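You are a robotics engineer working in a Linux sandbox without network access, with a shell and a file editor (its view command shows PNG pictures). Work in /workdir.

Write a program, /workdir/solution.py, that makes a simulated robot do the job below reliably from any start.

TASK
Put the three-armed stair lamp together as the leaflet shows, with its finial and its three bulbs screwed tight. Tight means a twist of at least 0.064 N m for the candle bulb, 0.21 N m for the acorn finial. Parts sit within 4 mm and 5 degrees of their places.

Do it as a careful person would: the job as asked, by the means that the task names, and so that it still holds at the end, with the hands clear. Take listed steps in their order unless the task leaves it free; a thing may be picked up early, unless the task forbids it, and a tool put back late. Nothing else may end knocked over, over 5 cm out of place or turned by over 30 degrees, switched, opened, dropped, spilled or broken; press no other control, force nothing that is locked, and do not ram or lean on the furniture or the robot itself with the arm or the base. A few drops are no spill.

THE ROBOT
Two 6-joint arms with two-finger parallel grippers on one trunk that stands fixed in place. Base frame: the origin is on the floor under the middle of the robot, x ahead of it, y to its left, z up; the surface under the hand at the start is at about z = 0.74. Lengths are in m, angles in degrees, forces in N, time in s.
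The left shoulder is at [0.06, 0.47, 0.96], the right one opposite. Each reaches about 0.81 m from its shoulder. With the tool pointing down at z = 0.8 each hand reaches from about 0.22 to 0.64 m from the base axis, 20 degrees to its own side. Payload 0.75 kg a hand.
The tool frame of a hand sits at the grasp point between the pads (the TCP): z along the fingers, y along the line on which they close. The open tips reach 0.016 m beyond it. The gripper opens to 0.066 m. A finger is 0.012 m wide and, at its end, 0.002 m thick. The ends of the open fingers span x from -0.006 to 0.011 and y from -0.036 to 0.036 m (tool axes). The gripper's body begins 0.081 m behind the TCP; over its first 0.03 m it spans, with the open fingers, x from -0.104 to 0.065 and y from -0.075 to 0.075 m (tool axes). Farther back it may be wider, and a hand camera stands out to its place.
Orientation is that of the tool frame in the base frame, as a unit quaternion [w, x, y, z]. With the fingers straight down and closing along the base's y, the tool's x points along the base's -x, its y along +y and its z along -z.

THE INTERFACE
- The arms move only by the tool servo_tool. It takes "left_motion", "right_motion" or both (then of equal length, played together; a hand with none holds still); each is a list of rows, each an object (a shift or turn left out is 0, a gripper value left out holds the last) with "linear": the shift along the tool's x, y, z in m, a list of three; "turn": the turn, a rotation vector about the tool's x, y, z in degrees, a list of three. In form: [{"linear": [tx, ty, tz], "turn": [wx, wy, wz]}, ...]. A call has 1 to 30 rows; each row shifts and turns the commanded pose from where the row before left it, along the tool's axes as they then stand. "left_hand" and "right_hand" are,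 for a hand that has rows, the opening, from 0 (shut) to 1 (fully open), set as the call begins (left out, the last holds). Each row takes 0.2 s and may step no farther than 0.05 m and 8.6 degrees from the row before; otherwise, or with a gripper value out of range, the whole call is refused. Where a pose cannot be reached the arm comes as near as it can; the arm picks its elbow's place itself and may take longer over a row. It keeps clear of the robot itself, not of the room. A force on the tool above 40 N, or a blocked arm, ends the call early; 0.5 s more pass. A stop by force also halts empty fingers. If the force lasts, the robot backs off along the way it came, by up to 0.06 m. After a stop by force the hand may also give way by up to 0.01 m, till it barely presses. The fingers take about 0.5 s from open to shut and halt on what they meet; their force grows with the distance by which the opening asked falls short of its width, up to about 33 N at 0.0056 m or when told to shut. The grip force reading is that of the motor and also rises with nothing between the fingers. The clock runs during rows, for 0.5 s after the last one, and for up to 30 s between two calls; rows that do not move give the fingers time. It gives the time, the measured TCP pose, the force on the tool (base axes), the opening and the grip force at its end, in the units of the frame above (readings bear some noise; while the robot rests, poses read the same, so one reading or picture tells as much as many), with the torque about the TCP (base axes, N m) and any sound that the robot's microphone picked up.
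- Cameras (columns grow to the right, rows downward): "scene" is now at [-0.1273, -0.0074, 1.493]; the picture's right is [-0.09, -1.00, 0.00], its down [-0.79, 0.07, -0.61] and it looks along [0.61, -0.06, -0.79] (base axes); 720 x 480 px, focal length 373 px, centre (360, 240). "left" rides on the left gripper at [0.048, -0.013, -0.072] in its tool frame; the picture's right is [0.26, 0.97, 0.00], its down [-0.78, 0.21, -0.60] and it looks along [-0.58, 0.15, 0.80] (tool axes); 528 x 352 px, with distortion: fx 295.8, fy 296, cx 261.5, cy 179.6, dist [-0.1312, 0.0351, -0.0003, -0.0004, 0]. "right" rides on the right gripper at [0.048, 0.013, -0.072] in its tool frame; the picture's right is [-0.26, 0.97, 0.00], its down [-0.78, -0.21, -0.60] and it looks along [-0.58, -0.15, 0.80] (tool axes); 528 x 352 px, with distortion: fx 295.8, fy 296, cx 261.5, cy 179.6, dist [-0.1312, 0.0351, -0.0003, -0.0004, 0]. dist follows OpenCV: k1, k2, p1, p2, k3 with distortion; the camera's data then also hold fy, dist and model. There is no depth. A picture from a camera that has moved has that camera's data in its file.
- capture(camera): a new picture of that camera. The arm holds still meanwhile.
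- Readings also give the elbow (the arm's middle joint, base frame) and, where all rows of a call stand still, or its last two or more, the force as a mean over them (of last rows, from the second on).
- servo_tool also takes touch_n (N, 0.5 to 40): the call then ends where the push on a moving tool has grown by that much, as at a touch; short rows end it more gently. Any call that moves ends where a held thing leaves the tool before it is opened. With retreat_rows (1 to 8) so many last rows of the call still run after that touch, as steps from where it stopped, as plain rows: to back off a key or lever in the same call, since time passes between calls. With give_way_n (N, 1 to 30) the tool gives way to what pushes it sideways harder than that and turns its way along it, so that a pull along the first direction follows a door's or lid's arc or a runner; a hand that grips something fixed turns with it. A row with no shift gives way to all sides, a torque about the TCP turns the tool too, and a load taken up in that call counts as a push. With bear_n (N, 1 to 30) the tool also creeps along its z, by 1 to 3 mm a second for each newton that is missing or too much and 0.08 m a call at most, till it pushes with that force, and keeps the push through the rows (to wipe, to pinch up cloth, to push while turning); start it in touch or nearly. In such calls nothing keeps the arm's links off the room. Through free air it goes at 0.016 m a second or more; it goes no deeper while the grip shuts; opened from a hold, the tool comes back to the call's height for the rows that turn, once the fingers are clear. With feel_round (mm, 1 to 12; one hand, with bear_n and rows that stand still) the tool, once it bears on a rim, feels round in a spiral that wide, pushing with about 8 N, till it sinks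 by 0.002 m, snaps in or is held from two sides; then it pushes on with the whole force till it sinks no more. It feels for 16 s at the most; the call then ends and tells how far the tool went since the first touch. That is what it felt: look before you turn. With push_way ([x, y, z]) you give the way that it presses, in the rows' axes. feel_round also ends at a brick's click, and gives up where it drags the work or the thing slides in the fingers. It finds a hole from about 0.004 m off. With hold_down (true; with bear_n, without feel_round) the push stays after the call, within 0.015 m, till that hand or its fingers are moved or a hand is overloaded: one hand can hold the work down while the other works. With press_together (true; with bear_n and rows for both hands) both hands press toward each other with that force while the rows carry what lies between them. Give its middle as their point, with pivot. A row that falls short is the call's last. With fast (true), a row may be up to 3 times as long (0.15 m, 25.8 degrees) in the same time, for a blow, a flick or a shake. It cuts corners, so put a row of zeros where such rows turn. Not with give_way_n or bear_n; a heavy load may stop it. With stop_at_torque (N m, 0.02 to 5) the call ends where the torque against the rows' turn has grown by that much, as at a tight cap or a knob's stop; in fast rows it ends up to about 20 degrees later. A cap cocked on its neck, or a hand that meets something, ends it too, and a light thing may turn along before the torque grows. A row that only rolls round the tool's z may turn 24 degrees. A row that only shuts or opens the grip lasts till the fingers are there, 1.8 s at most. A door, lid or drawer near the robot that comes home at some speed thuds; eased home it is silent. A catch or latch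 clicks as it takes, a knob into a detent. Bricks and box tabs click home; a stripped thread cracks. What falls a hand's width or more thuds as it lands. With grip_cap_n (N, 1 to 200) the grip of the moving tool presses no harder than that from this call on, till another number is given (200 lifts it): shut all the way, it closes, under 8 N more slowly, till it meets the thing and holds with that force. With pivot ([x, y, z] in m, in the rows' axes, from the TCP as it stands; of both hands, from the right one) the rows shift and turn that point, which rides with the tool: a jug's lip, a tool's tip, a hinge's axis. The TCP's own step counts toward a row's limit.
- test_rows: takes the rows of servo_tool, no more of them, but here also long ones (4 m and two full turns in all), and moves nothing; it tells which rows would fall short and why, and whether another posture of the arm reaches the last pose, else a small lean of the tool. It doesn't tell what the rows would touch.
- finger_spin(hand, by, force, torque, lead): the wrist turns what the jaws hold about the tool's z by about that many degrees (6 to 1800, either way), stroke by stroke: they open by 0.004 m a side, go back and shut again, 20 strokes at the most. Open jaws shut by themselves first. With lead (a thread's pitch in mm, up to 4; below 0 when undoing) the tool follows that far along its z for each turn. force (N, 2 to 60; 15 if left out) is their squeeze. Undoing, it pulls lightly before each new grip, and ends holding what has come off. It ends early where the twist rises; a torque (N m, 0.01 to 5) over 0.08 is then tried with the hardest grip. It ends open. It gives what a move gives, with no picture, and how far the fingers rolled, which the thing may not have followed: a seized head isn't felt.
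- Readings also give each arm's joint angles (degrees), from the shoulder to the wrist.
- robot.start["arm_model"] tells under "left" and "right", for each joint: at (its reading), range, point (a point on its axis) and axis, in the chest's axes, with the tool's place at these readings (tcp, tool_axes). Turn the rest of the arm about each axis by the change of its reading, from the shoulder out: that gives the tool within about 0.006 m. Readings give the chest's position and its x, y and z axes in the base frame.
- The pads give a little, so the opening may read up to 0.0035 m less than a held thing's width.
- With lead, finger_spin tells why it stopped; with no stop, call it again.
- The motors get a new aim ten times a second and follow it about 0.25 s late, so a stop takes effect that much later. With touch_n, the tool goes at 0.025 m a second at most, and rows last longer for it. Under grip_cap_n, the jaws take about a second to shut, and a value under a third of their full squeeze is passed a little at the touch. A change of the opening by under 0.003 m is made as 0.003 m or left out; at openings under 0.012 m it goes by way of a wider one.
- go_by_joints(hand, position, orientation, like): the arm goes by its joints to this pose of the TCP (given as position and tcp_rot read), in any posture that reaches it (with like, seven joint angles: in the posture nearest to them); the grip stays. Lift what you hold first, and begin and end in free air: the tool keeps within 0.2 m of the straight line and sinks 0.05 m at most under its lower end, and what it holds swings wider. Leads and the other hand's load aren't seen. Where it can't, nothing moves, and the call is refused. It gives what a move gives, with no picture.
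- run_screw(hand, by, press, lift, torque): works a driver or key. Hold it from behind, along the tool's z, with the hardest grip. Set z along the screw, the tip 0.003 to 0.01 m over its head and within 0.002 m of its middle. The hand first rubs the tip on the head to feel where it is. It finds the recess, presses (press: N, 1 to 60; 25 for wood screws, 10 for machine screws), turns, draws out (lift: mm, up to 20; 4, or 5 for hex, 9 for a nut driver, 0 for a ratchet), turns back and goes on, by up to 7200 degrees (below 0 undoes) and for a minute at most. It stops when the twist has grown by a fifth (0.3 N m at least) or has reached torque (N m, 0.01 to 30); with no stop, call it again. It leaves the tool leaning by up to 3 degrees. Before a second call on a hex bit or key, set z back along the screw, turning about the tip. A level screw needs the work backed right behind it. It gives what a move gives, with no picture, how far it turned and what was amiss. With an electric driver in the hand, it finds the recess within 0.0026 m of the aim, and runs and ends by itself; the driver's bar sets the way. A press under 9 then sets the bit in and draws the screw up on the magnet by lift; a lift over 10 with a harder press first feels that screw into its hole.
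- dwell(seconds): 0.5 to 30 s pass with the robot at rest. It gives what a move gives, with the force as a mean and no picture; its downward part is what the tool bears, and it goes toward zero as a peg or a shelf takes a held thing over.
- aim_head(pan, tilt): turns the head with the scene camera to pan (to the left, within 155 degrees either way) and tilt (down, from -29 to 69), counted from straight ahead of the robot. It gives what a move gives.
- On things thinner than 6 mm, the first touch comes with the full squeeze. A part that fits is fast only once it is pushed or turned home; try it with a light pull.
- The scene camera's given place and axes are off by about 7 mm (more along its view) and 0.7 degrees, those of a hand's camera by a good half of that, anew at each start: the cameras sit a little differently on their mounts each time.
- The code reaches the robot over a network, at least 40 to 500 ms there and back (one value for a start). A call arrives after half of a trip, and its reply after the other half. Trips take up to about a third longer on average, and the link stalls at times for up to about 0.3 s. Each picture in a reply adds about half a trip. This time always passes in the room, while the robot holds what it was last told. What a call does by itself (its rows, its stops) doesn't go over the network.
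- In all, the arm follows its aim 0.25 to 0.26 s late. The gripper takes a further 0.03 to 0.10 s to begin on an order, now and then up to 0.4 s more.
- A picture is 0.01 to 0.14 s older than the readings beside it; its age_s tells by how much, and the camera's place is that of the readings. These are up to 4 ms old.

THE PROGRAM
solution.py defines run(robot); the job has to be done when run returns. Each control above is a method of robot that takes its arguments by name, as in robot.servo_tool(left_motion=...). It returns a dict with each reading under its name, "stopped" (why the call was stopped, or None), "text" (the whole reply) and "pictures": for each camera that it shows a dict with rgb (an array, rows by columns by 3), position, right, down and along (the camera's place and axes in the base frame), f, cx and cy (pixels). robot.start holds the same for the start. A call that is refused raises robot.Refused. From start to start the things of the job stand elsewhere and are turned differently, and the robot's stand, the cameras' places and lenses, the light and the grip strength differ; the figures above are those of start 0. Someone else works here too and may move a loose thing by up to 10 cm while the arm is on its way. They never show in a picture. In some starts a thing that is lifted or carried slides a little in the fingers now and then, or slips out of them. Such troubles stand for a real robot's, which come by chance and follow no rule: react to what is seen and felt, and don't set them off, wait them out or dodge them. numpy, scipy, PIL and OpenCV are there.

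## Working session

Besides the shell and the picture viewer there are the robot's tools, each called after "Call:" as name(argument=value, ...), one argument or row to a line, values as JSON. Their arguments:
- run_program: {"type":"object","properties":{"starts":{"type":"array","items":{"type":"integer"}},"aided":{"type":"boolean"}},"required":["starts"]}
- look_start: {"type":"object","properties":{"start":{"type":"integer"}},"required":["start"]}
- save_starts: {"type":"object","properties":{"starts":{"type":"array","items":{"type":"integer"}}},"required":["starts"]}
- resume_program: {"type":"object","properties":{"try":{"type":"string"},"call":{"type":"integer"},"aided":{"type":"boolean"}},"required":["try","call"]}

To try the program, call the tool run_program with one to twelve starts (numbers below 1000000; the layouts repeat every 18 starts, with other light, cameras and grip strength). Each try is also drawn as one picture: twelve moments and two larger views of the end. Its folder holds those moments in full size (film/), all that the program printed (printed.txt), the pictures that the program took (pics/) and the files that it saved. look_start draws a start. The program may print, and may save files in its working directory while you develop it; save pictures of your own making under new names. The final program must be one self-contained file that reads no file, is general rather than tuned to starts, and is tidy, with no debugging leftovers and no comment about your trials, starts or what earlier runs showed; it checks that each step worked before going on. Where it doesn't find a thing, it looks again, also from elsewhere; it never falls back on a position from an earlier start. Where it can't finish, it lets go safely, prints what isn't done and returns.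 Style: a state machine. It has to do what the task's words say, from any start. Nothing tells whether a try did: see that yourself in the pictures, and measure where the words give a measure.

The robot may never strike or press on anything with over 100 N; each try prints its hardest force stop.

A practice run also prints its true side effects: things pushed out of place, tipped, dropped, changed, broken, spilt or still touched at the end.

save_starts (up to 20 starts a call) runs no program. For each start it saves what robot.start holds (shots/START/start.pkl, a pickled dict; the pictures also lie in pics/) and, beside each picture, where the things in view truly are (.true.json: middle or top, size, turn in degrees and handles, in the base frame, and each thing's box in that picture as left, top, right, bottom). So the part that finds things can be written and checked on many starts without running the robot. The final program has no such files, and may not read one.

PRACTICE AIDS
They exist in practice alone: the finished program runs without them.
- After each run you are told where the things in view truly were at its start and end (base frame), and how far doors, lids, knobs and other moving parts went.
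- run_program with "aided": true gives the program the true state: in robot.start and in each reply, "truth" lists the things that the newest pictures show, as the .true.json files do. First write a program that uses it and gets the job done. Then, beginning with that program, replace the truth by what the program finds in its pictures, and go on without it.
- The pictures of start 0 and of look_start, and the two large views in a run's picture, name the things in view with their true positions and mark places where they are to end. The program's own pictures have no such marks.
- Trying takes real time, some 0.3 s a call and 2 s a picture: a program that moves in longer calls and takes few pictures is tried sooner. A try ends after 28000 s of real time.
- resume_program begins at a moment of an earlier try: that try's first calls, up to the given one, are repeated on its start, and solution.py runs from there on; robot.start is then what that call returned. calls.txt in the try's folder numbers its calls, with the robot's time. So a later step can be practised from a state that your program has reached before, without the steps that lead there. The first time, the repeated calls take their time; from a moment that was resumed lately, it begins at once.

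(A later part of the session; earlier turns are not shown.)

```bash
cd /workdir && cat src/h_world.py
```

```text
# ---------------------------------------------------------------- the robot among the things

class Head:
    """The scene camera's pose as the robot gives it."""

    def __init__(self, picture):
        self.T = from_picture(picture)

    @staticmethod
    def jacobian():
        return np.zeros((6, Belief.SIZE))


class World:
    """All that is known about the robot and the table, kept up to date from pictures."""

    SEEN = 0.5

    def __init__(self, robot):
        self.robot, self.belief, self.rng = robot, Belief(), np.random.default_rng(0)
        self.kinds, self.open_fingers = catalogue(), Shape(finger_solids())
        self.free_room = Shape([Lathe([(0, 0), (160, 0), (160, 150), (0, 150)], BRASS)], 8 * MM)
        self.hands = [Hand(self.belief, self.call, robot.start, name) for name in ('left', 'right')]
        self.head = Head(robot.start['pictures']['scene'])
        self.eye = Body(self.belief, np.eye(4), self.head)
        self.eye.loosen(0.6, (5, 5, 9), self.eye.T)
        self.things = [Thing(self.belief, kind) for kind in self.kinds.values() for _ in range(kind.count)]
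        self.table_colours, self.table_sides, self.mirages = {}, None, []
        self.reserved, self.to_come, self.cramped = [], [], False

    def call(self, tool, **arguments):
        try:
            reply = getattr(self.robot, tool)(**arguments)
        except self.robot.Refused as refusal:
            raise Refusal(f'{tool} was refused: {refusal}') from None
        if 'left_position' in reply:
            for hand in self.hands:
                hand.read(reply)
        return reply

    def all(self, name):
        return [thing for thing in self.things if thing.kind.name == name]

    def known(self, but=()):
        return [thing for thing in self.things if thing.known and thing not in but]

    def on_table(self, points):
        """How far each point (x, y) lies inside the table's edge."""
        return -(points @ self.table_sides[:, :2].T + self.table_sides[:, 2]).max(-1)

    # -- looking

    def find_table(self, view):
        """Takes the table's outline from the green that a view from the head shows."""
        green = cv2.morphologyEx((view.share[..., GREEN] > 0.6).astype(np.uint8), cv2.MORPH_OPEN, np.ones((5, 5)))
        _, patches, sizes, _ = cv2.connectedComponentsWithStats(green)
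        pixels = np.argwhere(patches == 1 + np.argmax(sizes[1:, cv2.CC_STAT_AREA]))[:, ::-1]
        outline = cv2.convexHull(pixels.astype(np.int32))[:, 0]
        self.table_sides = ConvexHull(view.on_level(outline, TABLE_Z)[:, :2]).equations

    def table_in(self, view):
        """The pixels of a view that look down on the table, well inside its edge."""
        pixels = np.mgrid[0:view.width:4, 0:view.height:4].T
        inside = self.on_table(view.on_level(pixels, TABLE_Z)[..., :2]) > 15 * MM
        return cv2.resize(inside.astype(np.uint8), (view.width, view.height), interpolation=cv2.INTER_NEAREST) > 0

    def picture(self, hand=None):
        """A new view from a hand's camera, or from the head."""
        name, camera = (hand.name, hand.camera) if hand else ('scene', self.eye)
        picture = self.call('capture', camera=name)['pictures'][name]
        if hand:
            hand.read_picture(picture)
        else:
            self.head.T = from_picture(picture)
        colour = table_colour(picture['rgb'])
        if colour is not None or name not in self.table_colours:
            self.table_colours[name] = np.array([137.0, 150.0, 124.0]) if colour is None else colour
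        view = View(picture, camera.T, self.table_colours[name])
        view.camera = camera
        return view

    def mask_robot(self, view):
        view.robot_depth[:] = 9
        for hand in self.hands:
            if view.camera is not hand.camera:
                for centre, radius in zip(*hand.balls()):
                    view.hide_behind(centre + CUBE * (0.85 * radius + 4 * MM), 1)
                continue
            depths = np.arange(16, -65, -4)
            sections = [[(x, y + hand.opening / MM / 2, z) for x in s[:2] for y in s[2:]]
                        for z, s in zip(depths, map(finger_section, depths))]
            for mirror in (1, -1):
                for piece in zip(sections, sections[1:]):
                    view.hide_behind(apply(hand.T, np.vstack(piece) * (MM, mirror * MM, MM)), 3)

    def find_fingers(self, hand, view):
        """Measures how the camera sits on the hand, from the open fingers in its picture."""
        relation = hand.fingers.against(hand.camera)
        spread = relation @ self.belief.P @ relation.T
        fit = best_fit(view, self.open_fingers, hand.T, spread, [], False, self.rng)
        if fit is None or fit.support < 0.4:
            return False
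        self.belief.update(fit.rows @ relation, fit.values, fit.noise())
        view.T = hand.camera.T
        return True

    def in_front_of(self, view, thing, T):
        """The known things that may hide parts of a thing at pose T."""
        eye, middle = view.T[:3, 3], apply(T, thing.shape.centre)
        way, found = unit(middle - eye), []
        for other in self.known(but=[thing]):
            to = other.middle - eye
            if norm(to - way * np.clip(to @ way, 0, norm(middle - eye))) < other.shape.radius + thing.shape.radius:
                found.append((other.shape, other.T))
        return found

    def measure(self, view, thing, thorough):
        """Fits a thing near where it is believed to be, and learns from that.

        Gives True if it is there, False if it is not, and None if this view cannot tell.
        """
        relation, others = thing.against(view.camera), self.in_front_of(view, thing, thing.T)
        spread, fit, play, merit = relation @ self.belief.P @ relation.T, None, None, -1
        pockets_filled = thing.kind.name == 'foot' and all(arm.in_lamp for arm in self.all('arm'))
        looks_round = thing.kind.is_round or pockets_filled
        for k, wider in enumerate(thing.plays()[:3 if thorough else 1]):
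            tried = best_fit(view, thing.shape, thing.T, spread + wider, others, looks_round, self.rng)
            if tried is None:
                return None
            if tried.support * min(1, tried.edges / max((fit or tried).edges, 1) + 0.2) - 0.025 * k > merit:
                fit, play, merit = tried, wider, tried.support - 0.025 * k
        note_fit(self, view, thing, fit)
        if fit.support < self.SEEN or fit.edges < 20:
            return False if fit.support < 0.35 and fit.edges >= 30 else None
        if self.belief.surprise(fit.rows @ relation, fit.values, fit.noise()) > 25:
            if fit.support < 0.6:
                return None
            self.belief.P[thing.slot, thing.slot] += play + np.outer(fit.step, fit.step)
        self.learn(view, thing, fit)
        return True

    def learn(self, view, thing, fit):
        self.belief.update(fit.rows @ thing.against(view.camera), fit.values, fit.noise())
        view.T = view.camera.T
        if thing.kind.name == 'foot' and not any(arm.in_lamp or arm.grip is not None for arm in self.all('arm')):
            turn, margin = pocket_turn(view, thing.T)
            if abs(turn) > 5 * DEG and margin > 0.03:
                say('pockets turned', turn / DEG, margin)
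                thing.local = thing.local @ rz(turn)
                thing.loosen(3 * UP, 0, thing.T)

    def look(self, hand=None, first=()):
        """Takes a picture and measures all that it shows; gives the view, with the outcome for each thing."""
        view = self.picture(hand)
        self.mask_robot(view)
        sizes = {}
        for thing in self.known():
            middle = apply(inv(view.T), thing.middle)
            size = view.focal[0] * thing.shape.radius / norm(middle)
            outside = np.abs(view.project(middle) - view.middle) - view.middle
            if middle[2] > 0 and outside.max() < size and (hand is None or norm(middle) < 0.45 or thing in first):
                sizes[thing] = size
        view.outcome = {}
        order = sorted(sizes, key=lambda t: (t.kind.name == 'leaflet', t.parent is not None, t in first, -sizes[t]))
        for thing in order:
            view.outcome[thing] = seen = self.measure(view, thing, thing in first)
            if seen is not None:
                thing.misses = 0 if seen else thing.misses + (1 if hand or not thing.is_loose else 3)
        return view

    # -- keeping clear

    @staticmethod
    def gaps(centres, radii, obstacles, limit):
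        """For each set of balls, its least distance from the obstacles (shape, pose), up to limit."""
        least = np.full(len(centres), limit)
        for shape, T in obstacles:
            offset = centres - apply(T, shape.centre)
            near = np.einsum('kni,kni->kn', offset, offset) < (shape.radius + radii + limit) ** 2
            sets, balls = np.nonzero(near)
            if len(sets):
                np.minimum.at(least, sets, shape.distance(apply(inv(T), centres[sets, balls])) - radii[balls])
        return least

    def obstacles(self, but=()):
        return [(thing.shape, thing.T) for thing in self.known(but)]

    def clearance(self, hand, q, opening, obstacles, limit=30 * MM, others=True, floor=TABLE_Z):
        """For each posture, how far the hand and arm stay from the table, the obstacles and the rest of the robot."""
        frames, gripper = hand.frames(q), gripper_balls(opening)
        limb = limb_balls(frames)
        centres = np.concatenate([apply(frames[-1], gripper[:, :3]), limb], 1)
        radii = np.r_[gripper[:, 3], LIMB_RADII]
        padded = radii + np.where(radii > 16 * MM, 4 * MM, 0)
        lowest = (centres[..., 2] - 2 * padded + radii).min(1)
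        least = np.minimum(self.gaps(centres, padded, obstacles, limit), lowest - floor)
        bench = np.maximum(centres[:, :len(gripper), 0] - 0.195, centres[:, :len(gripper), 2] - 0.84)
        least = np.minimum(least, (bench - padded[:len(gripper)]).min(1))
        body = centres[:, :len(BODY_BALLS) - 3, None]
        own = np.linalg.norm(body - limb[:, None], axis=3) - BODY_BALLS[:-3, 3, None] - (LIMB_RADII - 10 * MM)
        least = np.minimum(least, np.where(own.min((1, 2)) < 0, -1, 1))
        if others:
            there, sizes = self.other(hand).balls()
            big, large = radii > 10 * MM, sizes > 10 * MM
            apart = np.linalg.norm(centres[:, big, None] - there[large], axis=3) - radii[big, None] - sizes[large]
            least = np.minimum(least, apart.min((1, 2)) - 40 * MM)
        return least

    def load_clearance(self, thing, poses, obstacles, limit=30 * MM):
        points = apply(poses, thing.shape.skin[:250])
        least = self.gaps(points, np.zeros(points.shape[1]), obstacles, limit)
        return np.minimum(least, points[..., 2].min(1) - TABLE_Z)

    def other(self, hand):
        return self.hands[1 - self.hands.index(hand)]

    # -- travelling

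    @property
    def safe_level(self):
        """The height to keep above: while the place of a part is in doubt, it may stand anywhere."""
        return TABLE_Z + 65 * MM * any(thing.kind.is_part and not thing.checked for thing in self.things)

    def room_at(self, hand, q):
        """How far the hand and its load stay from all else."""
        obstacles = self.obstacles(but=[hand.load])
        room = self.clearance(hand, q, hand.opening, obstacles, floor=self.safe_level)
        if hand.load:
            room = np.minimum(room, self.load_clearance(hand.load, hand.frames(q)[-1] @ hand.load.local, obstacles))
        return room

    def route(self, hand, goal, margin):
        """Postures that lead to the goal by straight moves of the joints, clear of everything and as low as may be.

        A load keeps in from the table's edge, as far as the two ends of its way allow.
        """
        def inside(q):
            return self.on_table(apply(hand.frames(q)[-1] @ hand.load.local, hand.load.shape.centre[None])[:, 0, :2])

        def room_at(q):
            room = self.room_at(hand, q)
            return np.minimum(room, margin + 0.3 * (inside(q) - rim)) if hand.load else room

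        def between(a, b):
            return np.linspace(a, b, 2 + int(np.abs((b - a) * (0.6, 0.6, 0.5, 0.25, 0.25, 0.12)).sum() / (12 * MM)))

        def free(a, b):
            q = between(a, b)
            tips = hand.frames(q)[-1][:, :3, 3]
            away = np.linalg.norm(tips[:, None] - tips[[0, -1]], axis=2)
            need = np.minimum(margin, (room_at(q[[0, -1]]) - 3 * MM + 0.2 * away).min(1))
            return all((room_at(q[k::3]) >= need[k::3]).all() for k in range(min(3, len(q))))

        def raised(q, height):
            for inward in (0, 0.3, 0.7):
                T = hand.frames(q)[-1]
                back = unit((shoulder(hand.side) - T[:3, 3]) * (1, 1, 0))
                higher = hand.posture_near(moved(T, height * (UP + inward * back)), q)
                if within_limits(higher):
                    return higher
            return q

        def exits(q):
            """The posture itself and those straight above it that can be reached from it, by height."""
            found, least = {0: q}, min(room_at(q[None])[0], margin) - 3 * MM
            for height in (0.03, 0.06, 0.1, 0.15, 0.22):
                room = room_at(between(q, raised(q, height)))
                if room.min() >= least and room[-1] > margin / 2:
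                    found[height] = raised(q, height)
            return found

        rim = min(margin / 0.3, *inside(np.array([hand.q, goal])) - 10 * MM) if hand.load else 0
        if free(hand.q, goal):
            return [goal]
        ups, downs = exits(hand.q), exits(goal)
        for up, down in sorted(((up, down) for up in ups for down in downs), key=lambda pair: sum(pair) + max(pair)):
            a, b = ups[up], downs[down]
            over = raised((a + b) / 2, 0.06)
            for stops in [[a, b]] + [[a, over, b]] * bool(room_at(over[None])[0] > margin):
                if all(free(p, q) for p, q in zip(stops, stops[1:])):
                    return stops[not up:] + [goal] * bool(down)
        trees = [[[hand.q] * bool(up) + [a] for up, a in ups.items()],
                 [[goal] * bool(down) + [b] for down, b in downs.items()]]
        for _ in range(150):
            base = raised(hand.q + self.rng.uniform() * (goal - hand.q), self.rng.uniform(0.02, 0.25))
            q = np.clip(base + self.rng.normal(0, (12, 8, 8, 12, 12, 30)) * DEG, JOINT_LOW, JOINT_HIGH)
            if room_at(q[None])[0] < margin:
                continue
            joined = []
            for tree in trees:
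                nearest = sorted(tree, key=lambda branch: norm(branch[-1] - q))[:2]
                joined.append(next((branch + [q] for branch in nearest if free(branch[-1], q)), None))
                tree += [joined[-1]] if joined[-1] else []
            if all(joined):
                return joined[0][1:] + joined[1][-2::-1]
        return None

    def travel(self, hand, goal):
        """Takes a hand through free air to a posture."""
        stops = self.route(hand, goal, 22 * MM) or self.route(hand, goal, 10 * MM)
        if stops is None:
            raise Trouble(f'no free way for the {hand.name} hand')
        for before, stop in zip([hand.q] + stops, stops):
            legs = int(np.ceil(np.abs((stop - before) * (1, 1, 1, 0.5, 0.7, 0.3)).max() / (40 * DEG)))
            for leg in range(1, legs + 1):
                q = before + (stop - before) * leg / legs
                if leg == legs or abs(q[4]) > 8 * DEG:
                    hand.jump(q)

    def park(self, hand):
        """Takes a hand out of the other's way and out of the head's view."""
        if np.abs(hand.q - PARKED).max() > 8 * DEG:
            self.travel(hand, PARKED)

    def viewpoints(self, hand, point, but=()):
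        """Postures from which a hand's camera has a point in view between its fingers, as (cost, hand, posture)."""
        yaw, pitch, distance = np.meshgrid(np.arange(0, 360, 22.5) * DEG, np.array([-15, 0, 15, 30, 45]) * DEG,
                                           (0.19, 0.24, 0.3))
        tools, distance = tool_facing(yaw.ravel(), pitch.ravel()), distance.ravel()
        cameras = tools @ hand.camera.local
        sight = cameras[:, :3, :3] @ unit((0.03 * hand.side, -0.17, 1))
        eyes = point - distance[:, None] * sight
        tools[:, :3, 3] = eyes - cameras[:, :3, 3]
        q = hand.postures(tools)[:, 0]
        cost = 0.3 * strain(q) + 25 * distance + (np.arccos(-sight[:, 2]) / (15 * DEG) - 2.2) ** 2
        cost += 0.2 * np.abs(q - hand.q).sum(1)
        live = np.flatnonzero(np.isfinite(cost))
        room = self.clearance(hand, q[live], FULL_OPENING, self.obstacles(), others=False, floor=self.safe_level)
        live = live[room > 25 * MM]
        for shape, T in self.obstacles(but):
            into = inv(T)
            cost[live] += 5 * shape.blocks(np.tile(apply(into, point), (len(live), 1)), apply(into, eyes[live]), 0.01)
        return [(cost[k], hand, q[k]) for k in live]

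    def go_and_see(self, point, but=(), vary=0):
        """Takes the camera that is best placed for it to a view of a point; gives its hand, or None."""
        views = [view for hand in self.hands for view in self.viewpoints(hand, point, but)]
        views.sort(key=lambda view: view[0] + self.rng.uniform(0, 2 * min(vary, 3)))
        for _, hand, q in views[:4]:
            self.park(self.other(hand))
            if self.route(hand, q, 22 * MM):
                self.travel(hand, q)
                if hand.opening < FULL_OPENING - 4 * MM:
                    hand.set_opening(FULL_OPENING)
                return hand
        return None
```

```bash
cd /workdir && cat src/k_carry.py
```

```text
# ---------------------------------------------------------------- handling one thing

class Grasp:
    """One hand's hold on one thing, from the approach to the release."""

    def __init__(self, world, thing, source, row):
        self.world, self.thing, self.kind, self.hand = world, thing, thing.kind, source.hand
        self.source, self.q = source.place, source.q[row]
        self.row, self.width, self.point = row, thing.kind.width[row], thing.kind.points[row]
        self.opening, self.held, self.rescues, self.over, self.view = thing.kind.opening[row], 0.0, 0, True, None
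        balls = gripper_balls(self.opening)
        over_table = (apply(source.tools[row], balls[:, :3])[:, 2] - balls[:, 3]).min() - TABLE_Z
        self.relation = inv(thing.T) @ moved(source.tools[row], max(3 * MM - over_table, 0) * UP)
        say('take', self.kind.name, world.things.index(thing), self.hand.name, 'pitch', self.kind.pitch[row] / DEG, 'yaw', self.kind.yaw[row] / DEG, 'cost', source.cost[row], self.q / DEG)

    def tool(self, back=0.0):
        return self.thing.T @ backed(self.relation, back)

    def drawn_back(self, tool, distance):
        return tool @ inv(self.relation) @ backed(self.relation, distance)

    def see(self, *more):
        self.view = self.world.look(self.hand, [*more, self.thing])
        return self.view.outcome.get(self.thing)

    def approach(self):
        world, hand, thing = self.world, self.hand, self.thing
        world.park(world.other(hand))
        hand.set_opening(self.opening)
        world.travel(hand, hand.posture_near(self.tool(STANDOFF), self.q))
        for back, pace in ((26 * MM, 20 * MM), (0, 6 * MM)):
            seen = self.see()
            if back and thing.may_lie_otherwise and Search(world, self.view, [thing]).revise(thing):
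                raise Trouble(f'the {self.kind.name} lies otherwise than it seemed')
            if seen is False or (seen is None and back and not self.view.outcome.get(thing.parent)):
                thing.checked = False
                raise Trouble(f'the {self.kind.name} is not where it was')
            self.over = False
            hand.glide(self.tool(back), pace)
        hand.settle(self.tool(), within=1 * MM, tries=3)
        say('settled', untwist(inv(self.tool()) @ hand.T) / ([DEG] * 3 + [MM] * 3))

    def shut(self):
        self.hand.set_opening(0, self.kind.squeeze)
        self.held = self.hand.opening
        say('grip', self.hand.opening / MM, self.width / MM)
        if not -5.5 * MM < self.hand.opening - self.width < 2 * MM:
            self.thing.checked = False
            raise Trouble(f'the fingers did not close on the {self.kind.name} as they should')

    def close(self):
        """Takes hold of the thing, which the fingers bring into their middle, and a block square to their pads."""
        hand, thing = self.hand, self.thing
        thing.pass_to(hand)
        try:
            self.shut()
        except Trouble:
            thing.pass_to(self.source.parent)
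            raise
        hand.load = thing
        thing.grip, thing.seat, thing.done, thing.turns = self.point, None, False, 0
        point, across = apply(thing.T, self.point), hand.T[:3, 1]
        frame = pose(hand.T[:3, :3], point)
        thing.loosen((2, 0.7, 2), (0.3, 2, 0.3), frame)
        flats = thing.T[:3, 1] * np.sign(thing.T[:3, 1] @ across)
        square = turned(thing.T, swing(flats, across), point) if thing.held_firmly else thing.T
        centred = moved(square, -apply(inv(hand.T), point)[1] * across)
        thing.pull(centred, 0.03 if thing.held_firmly else 1e3, (1e3, 0.2, 1e3), frame, hand)

    def watch(self, pivot, *more):
        """Measures the thing in the hand, where it may have turned by about this many degrees."""
        thing = self.thing
        if thing.held_firmly:
            thing.loosen(0, 0.1 * pivot * UP, thing.T)
        else:
            frame = pose(self.hand.T[:3, :3], apply(thing.T, self.point))
            thing.loosen(pivot * np.array([0.3, 1, 0.3]), 0.1 * pivot, frame)
        if not (self.see(*more) or (thing.held_firmly and self.holds()) or self.see(*more) or self.regain()):
            raise Trouble(f'the {self.kind.name} does not show in the fingers as it should')

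    def regain(self):
        """Seeks the thing where it may have turned and slid down in the fingers; tells whether it is found."""
        world, hand, thing = self.world, self.hand, self.thing
        grip, across = apply(thing.T, self.point), hand.T[:3, 1]
        doubt = (4, 7, 4), (5, 0.5, 5), pose(hand.T[:3, :3], grip)
        fits = [best_fit(self.view, thing.shape, moved(turned(thing.T, pivot * DEG * across, grip), -slid * MM * UP),
                         thing.covariance(*doubt), [], self.kind.is_round, world.rng)
                for pivot in range(-45, 46, 15) for slid in (0, 12, 24)]
        fit = max((fit for fit in fits if fit and fit.edges > 40), key=lambda fit: fit.support, default=None)
        say('regain', fit and (fit.support, untwist(inv(thing.T) @ fit.T) / ([DEG] * 3 + [MM] * 3)))
        if fit is None or fit.support < 0.4 or not self.holds():
            return False
        thing.put(inv(hand.T) @ fit.guess, hand)
        thing.loosen(*doubt)
        world.learn(self.view, thing, fit)
        self.point = thing.grip = self.point + (apply(inv(thing.T), grip) - self.point) * UP
        return True

    def lift(self):
        self.hand.glide(moved(self.hand.T, self.source.clear_height * UP), 8 * MM, free=False)
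        self.hand.learn_sag()
        self.watch(1)
        say('in hand', untwist(self.relation @ self.thing.local) / ([DEG] * 3 + [MM] * 3), 'sag', self.hand.sag / DEG)

    def drag(self, place):
        """Slides the thing over the table to a place; the growing lag of the arm supplies the force."""
        hand, thing = self.hand, self.thing
        sag, height = hand.sag, hand.T[2, 3]
        for _ in range(16):
            way = (place.T[:3, 3] - thing.T[:3, 3]) * (1, 1, 0)
            say('drag', way / MM, heading(thing.T[:3, 0]) / DEG, force(hand))
            if norm(way) < 6 * MM:
                break
            goal = moved(hand.T, unit(way) * min(norm(way), 35 * MM) + (height + 1 * MM - hand.T[2, 3]) * UP)
            hand.glide(goal, 5 * MM, free=False)
            hand.learn_sag()
            thing.loosen(2, 1, shift(*hand.T[:3, 3]))
            self.see()
        hand.sag = sag

    def holds(self):
        return self.hand.opening > self.held - 4 * MM

    def rise(self):
        """Takes the held thing straight up until it is clear of all else, as far as the arm can."""
        hand, thing, room = self.hand, self.thing, -1
        for step in range(6):
            before, room = room, self.world.load_clearance(thing, thing.T[None], self.world.obstacles(but=[thing]))[0]
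            higher, clear = moved(hand.T, 20 * MM * UP), room > 15 * MM or 4 * MM < room < before + 2 * MM
            if (clear and step >= 2 * hand.has_bumped) or not within_limits(hand.posture_near(higher, hand.q)):
                break
            hand.glide(higher, 5 * MM, free=False)
        hand.learn_sag()

    def give_up(self, parent=None):
        """From now on the thing does not go with the hand."""
        thing = self.thing
        thing.pass_to(parent)
        self.hand.load = thing.grip = None
        thing.checked = False
        thing.loosen(1.5, 1.5, thing.level_frame)
        if thing.kind.name == 'foot':
            level = shift(*thing.T[:2, 3], TABLE_Z) @ rz(heading(thing.T[:3, 0]))
            thing.pull(level, (0.1, 0.1, 1e3), (1e3, 1e3, 0.1), shift(*thing.T[:3, 3]))

    def withdraw(self):
        """Opens the fingers and backs away along them."""
        self.hand.set_opening(self.opening)
        self.over = True
        self.hand.glide(self.drawn_back(self.hand.T, STANDOFF), 10 * MM)

    def release(self, parent=None):
        thing = self.thing
        self.hand.relax()
        self.hand.set_opening(self.width + 3 * MM)
        self.give_up(parent)
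        self.withdraw()
        thing.checked = bool(self.see())
        find_seat(self.world, thing)
        say('released', thing.checked, thing.seat and (inv(thing.seat.T) @ thing.T)[:3, 3] / MM, lean(thing.T) / DEG, truth_near(thing))

    def abandon(self):
        """Lowers the thing until it meets what is below it, and lets go."""
        hand, thing = self.hand, self.thing
        for _ in range(30):
            room = self.world.load_clearance(thing, thing.T[None], self.world.obstacles(but=[thing]))[0]
            if room < 1.5 * MM or not self.holds():
                break
            hand.glide(moved(hand.frames(hand.rest)[-1], -room * UP), 5 * MM, free=False)
        self.release()


class Fastening(Grasp):
    """Work on a part that stands this high in its seat, with the grasp that has the lowest price."""

    def __init__(self, world, thing, height, price):
        self.seat, self.height = thing.seat, height
        place = Place(self.seat.local @ shift(z=height), self.seat.parent)
        options = [Access(world, hand, thing, place, world.obstacles(but=[thing])) for hand in world.hands]
        access = min(options, key=lambda option: price(option).min())
        row = np.argmin(price(access))
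        if np.isinf(price(access)[row]):
            raise Trouble(f'no hand reaches the {thing.kind.name} in its seat')
        super().__init__(world, thing, access, row)
        self.facing = access.tools[row]


class Pushing(Fastening):
    """The shut fingertips on the block of a lamp arm that stands part way in its pocket."""

    BLOCK_TOP = np.array([-88.5, 0, -29.9]) * MM
    DROOP = shift(1.4 * MM, 0, -1.6 * MM) @ ry(2 * DEG)

    def __init__(self, world, thing):
        pitch = thing.kind.pitch
        near_rod = np.maximum(np.where(pitch > 0, 20, 30) - np.abs(pitch) / DEG, 0) / 5
        super().__init__(world, thing, HALF_IN + 3 * MM,
                         lambda access: np.where(on_block(thing.kind.grasps), access.cost + near_rod ** 2, np.inf))
        self.opening, self.height = 0.0, max(self.seat.error(thing)[2], HALF_IN) + 6 * MM
        self.tip = np.array([7 if pitch[self.row] > 0 else -0.5, 0, 16]) * MM

    def top(self, height):
        return apply(self.seat.T, self.BLOCK_TOP + height * UP)

    def tool(self, back=0.0):
        return pose(self.facing[:3, :3], self.top(self.height + back)) @ shift(*-self.tip)

    def fasten(self):
        for goal in (self.height - 12 * MM, -4 * MM, -10 * MM):
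            self.hand.slide_to(self.tip, self.top(goal), 2.5 * MM, False)
        rest = (apply(self.hand.T, self.tip) - self.top(0))[2]
        say('pushed', (apply(self.hand.T, self.tip) - self.top(0)) / MM, force(self.hand), truth_near(self.thing))
        self.hand.slide_to(self.tip, self.top(25 * MM), 8 * MM, False)
        self.thing.checked = False
        if abs(rest) > (4.5 + 0.5 * self.thing.troubles) * MM:
            self.thing.loosen(2, (2, 2, 6), self.thing.level_frame)
            raise Trouble('the arm does not go home in its pocket')
        self.thing.take_seat(self.DROOP)
        self.withdraw()


class Screwing(Fastening):
    """A hold from straight above on a part that stands on its thread."""

    DEPTH, SWING, FACET, STIFF = 6 * MM, 143 * DEG, 30 * DEG, 0.1

    def __init__(self, world, thing):
        def price(access):
            wound = np.nan_to_num(access.hand.side * access.q[:, 5] - self.SWING) / (60 * DEG)
            return np.where(thing.kind.pitch == 0, strain(access.q, True) + wound ** 2, np.inf)

        super().__init__(world, thing, self.thread_left(thing), price)

    @staticmethod
    def thread_left(thing):
        return max(thing.kind.thread - thing.turns * thing.kind.lead * MM, 0)

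    def tool(self, back=0.0):
        grip = apply(self.seat.T, (self.thread_left(self.thing) + self.point[2]) * UP)
        upright = rz(heading(self.facing[:3, 1]) - np.pi / 2) @ TOOL_DOWN
        return self.drawn_back(moved(upright, grip + self.DEPTH * UP), back)

    def drawn_back(self, tool, distance):
        """An arm that is stretched out can only rise if it leans the hand toward its shoulder."""
        higher, outward = moved(tool, distance * UP), unit((tool[:3, 3] - shoulder(self.hand.side)) * (1 - UP))
        slant = np.clip(55 * DEG - self.q[2], 0, 24 * DEG) / 2 * distance / STANDOFF
        return turned(higher, slant * np.cross(outward, UP), higher[:3, 3])

    def regrip(self, roll):
        """Sets the open hand anew, with the wrist rolled this far clockwise from its middle, and shuts it."""
        hand = self.hand
        hand.roll(hand.unrolled + roll)
        self.facing = hand.T
        self.see(self.seat.parent)
        hand.settle(self.tool(), within=1 * MM, tries=3)
        say('start', (inv(self.tool()) @ hand.T)[:3, 3] / MM, self.seat.error(self.thing) / MM, hand.q / DEG)
        self.shut()

    def wind(self, way):
        """Turns the part in (1) or out (-1) by a whole swing of the wrist; tells whether it met a stop."""
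        hand, thing, end, stopped = self.hand, self.thing, way * self.SWING, False
        self.regrip(-end)
        try:
            hand.roll(2 * end, (end / np.pi * self.kind.lead + 0.7) * MM, 8.2 * DEG, stop_at_torque=self.STIFF)
        except Trouble:
            if not self.holds():
                raise
            stopped = True
        thing.turns = max(thing.turns + (end - hand.unrolled) / (2 * np.pi), 0)
        say('stroke', thing.turns, stopped, hand.twist, self.held / MM, hand.opening / MM, truth_near(thing))
        hand.set_opening(self.opening)
        thing.take_seat(shift(z=self.thread_left(thing)))
        return stopped

    def tighten(self, roll, twist):
        """Turns the part on in small steps until the wrist bears this twist; tells whether it came to that.

        A stop by torque would not do: the wrist overshoots it and then turns the part back.
        """
        hand, twists = self.hand, [0.0]
        self.regrip(roll)
        while np.mean(twists[-2:]) < twist and len(twists) <= 16:
            hand.roll(2 * DEG)
            twists.append(hand.twist)
        say('tighten', twist, np.array(twists), self.held / MM, hand.opening / MM, truth_near(self.thing))
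        hand.set_opening(self.opening)
        return np.mean(twists[-2:]) >= twist

    def is_down(self):
        """Whether the part has had its turns, or else is seen to be at the end of its thread."""
        if self.thread_left(self.thing) < 0.2 * self.kind.thread:
            return True
        self.thing.loosen(0, 4 * UP, self.thing.T)
        return self.see(self.seat.parent) and self.seat.error(self.thing)[2] < 1.5 * MM

    def fasten(self):
        """Turns until the part is down and tight. Where it binds on the way, it is turned back a stroke.

        The twist is read with the friction of wrist and thread in it, so some more is asked for. The pads bear
        most on a pair of the part's facets, so after a slip they are set at another angle.
        """
        thing, spare = self.thing, [0.1, 0.085, 0.07]
        for _ in range(20):
            if thing.spins_idly:
                break
            if not self.wind(1):
                continue
            rolls = self.FACET * (self.world.rng.random() + np.array([0, 0.5, 0.25, 0.75])) - self.SWING
            if not any(self.tighten(roll, self.kind.torque + spare[0]) for roll in rolls):
                del spare[0]
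                if not spare:
                    raise Trouble(f'the {self.kind.name} slips in the fingers before it is tight')
            elif self.is_down():
                thing.turns = self.kind.thread / (self.kind.lead * MM)
                thing.take_seat()
                return self.withdraw()
            else:
                self.wind(-1)
        raise Trouble(f'the {self.kind.name} does not take its thread')


class Rake:
    """Brings a thing that no grasp suits to where one does: it is pinched askew, or pushed, over the table."""

    NARROW, TIP = 16 * MM, np.array([3, 0, 16]) * MM
    STARTS = [(0, 0)] + [(lead * MM, aside) for lead in (12, 30) for aside in (0, -0.7, 0.7)]

    def __init__(self, world, thing):
        self.world, self.thing, self.obstacles = world, thing, world.obstacles(but=[thing])
        ways = rz(np.arange(12) * np.pi / 6)[:, :3, 0]
        options = [(cost + then + world.rng.uniform(0, min(thing.troubles, 4)), move, *rest)
                   for move in np.vstack([70 * MM * ways, 35 * MM * ways])
                   for then in [self.prospect(move)] if np.isfinite(then)
                   for hand in world.hands for lead, aside in self.STARTS
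                   for cost, *rest in [self.stroke(hand, move, lead, aside)]]
        best = min(options, key=lambda option: option[0], default=[np.inf])
        if not np.isfinite(best[0]):
            raise Trouble(f'there is no way to move the {thing.kind.name}')
        self.move, self.hand, self.q, self.path, self.opening = best[1:]

    def prospect(self, move):
        """The cost of taking the thing after it has moved so; infinite if there is no room for that move."""
        world, thing = self.world, self.thing
        track = np.array([moved(thing.T, part * move + 3 * MM * UP) for part in (0.3, 0.6, 1, 1.4)])
        nears_edge = world.on_table((thing.middle + 1.4 * move)[:2]) < min(0.06, world.on_table(thing.middle[:2]) - MM)
        if nears_edge or world.load_clearance(thing, track, self.obstacles).min() <= 0:
            return np.inf
        then = easiest(world, thing, Place(moved(thing.T, move)), self.obstacles + world.to_come)
        return min(then.cost[then.best], 20) + 0.1 / norm(move)

    def stroke(self, hand, move, lead, aside):
        """The best stroke that begins astride the thing, or so far behind it and so far toward one of its ends.

        Gives its cost, the hand, its first posture, its path and the opening.
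        """
        thing, way, opening = self.thing, unit(move), self.NARROW if lead else FULL_OPENING
        outline = apply(thing.T, thing.shape.skin) - thing.middle
        across = outline @ np.cross(UP, way)
        line = aside * (across * np.sign(aside)).max()
        behind = (outline[np.argsort(np.abs(across - line))[:len(outline) // 3]] @ way).min()
        edge = thing.middle + behind * way + line * np.cross(UP, way) if lead else apply(thing.T, thing.kind.points[0])
        edge[2] = TABLE_Z + 8 * MM
        start, end = edge - lead * way, edge + move
        facings = tool_facing(*np.mgrid[0:360:11.25, -67.5:68:7.5].reshape(2, -1) * DEG) @ shift(*-self.TIP)
        drawn = shift(z=20 * MM) @ facings @ shift(z=-25 * MM)
        paths = np.array([shift(*start) @ drawn, shift(*start) @ facings, shift(*end) @ facings,
                          shift(*end - min(lead, 15 * MM) * way) @ drawn])
        q = hand.postures(paths)
        cost = np.where(np.abs(q - q[0]).max((0, 3)) < 45 * DEG, strain(q, True).max(0), np.inf)
        q, cost = q[:, np.arange(len(facings)), np.argmin(cost, 1)], cost.min(1)
        cost += 4 * np.abs(facings[:, :3, 1] @ way) + 4 * (1 + facings[:, 2, 2]) + 4 * (lead > 0) + 6 * abs(aside)
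        for stage in range(4):
            live = np.flatnonzero(np.isfinite(cost))
            obstacles = self.obstacles + [(thing.shape, thing.T)] * (stage < 2)
            room = self.world.clearance(hand, q[stage, live], opening, obstacles, 8 * MM, others=False)
            cost[live] += np.where(room > 2 * MM, (8 * MM - room) / (3 * MM), np.inf)
        best = np.argmin(cost)
        return cost[best], hand, q[0, best], paths[:, best], opening

    def push(self):
        world, hand, thing = self.world, self.hand, self.thing
        _, start, end, away = self.path
        say('rake', thing.kind.name, hand.name, self.opening / MM, (end - start)[:3, 3] / MM, self.q / DEG)
        world.park(world.other(hand))
        hand.set_opening(self.opening)
        world.travel(hand, self.q)
        world.look(hand, [thing])
        hand.glide(start, 6 * MM)
        hand.settle(start, self.TIP, 1.5 * MM, 2)
        thing.checked = False
        thing.put(moved(thing.T, self.move))
        thing.loosen(10, 10, thing.level_frame)
        if self.opening > self.NARROW:
            hand.set_opening(0)
        hand.glide(end, 4 * MM, free=False)
        hand.set_opening(self.opening)
        hand.glide(away, 6 * MM, free=False)


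class Setting:
    """Brings a held thing to the best of some places and sets it in. Heights count from where it is to end."""

    def __init__(self, grasp, places):
        self.grasp, self.world, self.hand, self.thing = grasp, grasp.world, grasp.hand, grasp.thing
        held = inv(self.thing.local)[None]
        if self.thing.kind.is_round:
            held = rz(np.arange(YAWS) * 2 * np.pi / YAWS + np.pi / 2 - heading(held[0, :3, 1])) @ held
        obstacles = self.world.obstacles(but=[self.thing])
        options = [Access(self.world, self.hand, self.thing, place, obstacles, held, grasp.row) for place in places]
        access = min(options, key=lambda a: a.cost[a.best] + a.place.cost, default=None)
        if access is None or not access.open:
            raise Trouble(f'the {self.thing.kind.name} cannot be set down as it is held')
        self.place, self.q, self.tilt = access.place, access.q[access.best], np.zeros(3)
        self.end = self.thing.kind.thread * self.place.in_lamp
        self.spin = (inv(self.place.T) @ access.tools[access.best] @ self.thing.local)[:3, :3]
        say('put', self.thing.kind.name, 'on', self.place.parent and self.place.parent.kind.name, self.place.T[:3, 3] / MM, 'cost', access.cost[access.best], self.q / DEG)

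    @property
    def peg(self):
        return apply(self.thing.local, self.place.peg)

    def spot(self, height, aside=(0, 0)):
        return apply(self.place.T, self.place.peg + (*aside, 0)) + height * UP

    def tool(self, height, aside=(0, 0)):
        R = self.place.T[:3, :3] @ exp(self.tilt) @ self.spin
        return pose(R, self.spot(height, aside)) @ shift(*-self.place.peg) @ inv(self.thing.local)

    @property
    def off(self):
        """How far the peg lies beside its way in."""
        d = apply(self.thing.T, self.place.peg) - self.spot(0)
        return (self.place.T[:3, :3].T @ (d - d[2] * UP))[:2]

    @property
    def height(self):
        return (apply(self.thing.T, self.place.peg) - self.spot(0))[2]

    def watch(self, pivot):
        self.grasp.watch(pivot, *filter(None, [self.place.parent]))
        self.say('seen')

    def arrive(self):
        self.world.travel(self.hand, self.hand.posture_near(self.tool(self.place.clear_height), self.q))
        self.watch(1)
        parent, outcome = self.place.parent, self.grasp.view.outcome
        lamp_seen = any(seen and (thing.in_lamp or thing.kind.name == 'foot') for thing, seen in outcome.items())
        if parent and parent.misses and not (self.place.in_lamp and lamp_seen):
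            parent.checked = False
            raise Trouble(f'the {parent.kind.name} is not where it was')

    def hover(self, height, aside=(0, 0), within=0.8 * MM):
        """Comes down in short steps, each of which also mends the sideways error."""
        hand = self.hand
        q = hand.posture_near(self.tool(height - 6 * MM, aside), hand.q)
        obstacles = self.world.obstacles(but=[self.thing])
        if not within_limits(q, True) or self.world.clearance(hand, q[None], hand.opening, obstacles)[0] < -1 * MM:
            raise Trouble(f'no room to set the {self.thing.kind.name} in as it is held')
        if self.place.depth > height + 10 * MM:
            hand.settle(self.tool(self.place.depth + 8 * MM), self.peg, 2 * MM, 3)
            hand.slide_to(self.peg, self.spot(height + 10 * MM), 8 * MM)
        hand.settle(self.tool(height + 10 * MM, aside), self.peg, 3 * MM, 3)
        self.watch(0.5)
        hand.settle(self.tool(height + 8 * MM, aside), self.peg, 4 * MM, 2)
        for _ in range(7):
            if self.height < height + 1 * MM and norm(self.off - aside) < within:
                break
            hand.slide_to(self.peg, self.spot(max(height, self.height - 3 * MM), aside), free=False)
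            if hand.effort > 1.8:
                break
            hand.learn_sag()
        self.say('hover')

    def press(self, height, aside=(0, 0)):
        self.hand.slide_to(self.peg, self.spot(height, aside), 2.5 * MM, False)
        self.say('pressed')

    def rub(self, radius, push, sink=1.5 * MM, rock=0.0):
        """Takes the peg to and fro through its way in, in ever new directions, while it pushes and rocks."""
        height, poses, forces = self.height, [], []
        for k in range(1, 30):
            way, phase = np.array([np.cos(k * np.pi / 28), np.sin(k * np.pi / 28)]), min(k, 28) * np.pi / 4
            self.tilt = rock * np.sin(phase / 2) * np.array([0.4, 1, 0])
            poses.append(self.tool(height - sink * min(k / 20, 1), radius * np.sin(phase) * way))
            forces.append((*0.35 * push * np.cos(phase - np.pi / 8) * (k < 29) * way, -push))
        self.bear(poses, forces)

    def bear(self, poses, forces):
        """Goes through poses while the peg pushes with forces that are given along the place's axes."""
        self.hand.follow(poses, False, [self.hand.give(self.peg, self.place.T[:3, :3] @ force) for force in forces])
        self.say('borne')

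    def draw_into_corner(self, sideways, down):
        """Pushes the dipped corner toward both walls, then toward each in turn, so that it does not stick on one."""
        parts = np.linspace(0.25, 1, 4)
        self.bear([self.tool(self.height, (1 - part) * self.off) for part in parts],
                  [(-2 * part, 2 * part, -down) for part in parts])
        shares = np.tile([1, 1, 0.5, 0, 0, 0.5], 2)
        self.bear([self.tool(self.height, self.off)] * len(shares),
                  [(-sideways * share, sideways * (1 - share), -down) for share in shares])

    def straighten(self, dither):
        """Rights a block whose corner is in the pocket, pressing it into that corner and turning it to and fro."""
        first, height, aside, poses, forces = self.tilt, self.height, self.off, [], []
        for k in range(1, 19):
            self.tilt = max(1 - k / 12, 0) * first + dither * np.sin(k * np.pi / 3) * (k > 6) * UP
            poses.append(self.tool(height - np.interp(k, (0, 6, 18), (0, 1, 5)) * MM, aside))
            sideways = np.interp(k, (0, 12, 18), (3.5, 2.5, 0))
            forces.append((-sideways, sideways, -np.interp(k, (0, 18), (3.5, 6))))
        self.bear(poses, forces)

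    def enter_corner_first(self, attempt):
        """A square block finds its pocket tilted: one corner dips in and is drawn into the pocket's corner."""
        depth, inside = self.place.depth, np.array([3, -3]) * MM
        self.tilt = CORNER_FIRST * (1, 0.8)[attempt % 2]
        self.hover(depth + 3 * MM, inside, 1.5 * MM)
        self.press(depth - 3.5 * MM, inside)
        self.draw_into_corner(*((4.5, 6), (3.5, 6), (4.5, 8), (5.5, 6))[attempt])
        if norm(self.off) > 6 * MM:
            return False
        self.straighten(min(attempt, 1.5) * DEG)
        return self.height < depth - 4 * MM

    def enter_straight(self, attempt):
        """A round part is pressed on where it seems to belong, later a little beside that, and rubbed till it sinks."""
        gate = self.place.gate
        aside = self.world.rng.normal(0, min(attempt, 2) * 0.5 * MM, 2)
        self.hover(gate + 2 * MM, aside)
        self.press(gate - 4 * MM, aside)
        self.watch(2)
        if self.height > gate - min(3 * MM, (gate - self.end) / 2):
            self.rub((2.5 + 0.5 * attempt) * MM, 2.0)
            self.watch(2)
        return self.height < max(gate - 3 * MM, self.end + 3.4 * MM)

    def enter(self):
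        if self.place.depth == 0:
            self.hover(5 * MM, within=3 * MM)
            return
        for attempt in range(4):
            if (self.enter_corner_first if self.place.snug else self.enter_straight)(attempt):
                return
            self.hand.relax()
            self.hand.glide(moved(self.hand.T, 15 * MM * UP), 5 * MM, free=False)
            self.hand.learn_sag()
            self.place.parent.loosen(0.5 * UP, 1 - UP, self.place.parent.level_frame)
            self.watch(2)
        raise Trouble(f'the {self.thing.kind.name} does not find its way in')

    def lower(self):
        """Presses on lightly until the thing is down or goes no farther; a block only until it is half in."""
        if self.place.snug:
            self.press(HALF_IN - 3 * MM)
            self.rub(1 * MM, 2.0, max(self.height - HALF_IN + 2 * MM, 0), 1.5 * DEG)
            return self.watch(3)
        stuck = 0
        for _ in range(20):
            before = self.height
            step = 7 if before < 16 * MM or before > self.place.gate - 18 * MM else 14
            goal = max(before - step * MM, self.end - 3 * MM)
            self.press(goal)
            if self.height < self.end + 1 * MM:
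                break
            if self.height > max(goal + 3 * MM, self.end + 2.5 * MM) and self.place.depth:
                self.rub((1.5 + 0.5 * stuck) * MM, 2.0 + 0.5 * stuck, rock=min(stuck, 1.5) * DEG)
                self.watch(1)
            stuck = stuck + 1 if self.height > before - 1 * MM else 0
            if stuck >= (1 if self.height < 2.5 * MM or self.thing.kind.torque else 4):
                break
        self.watch(1)
```

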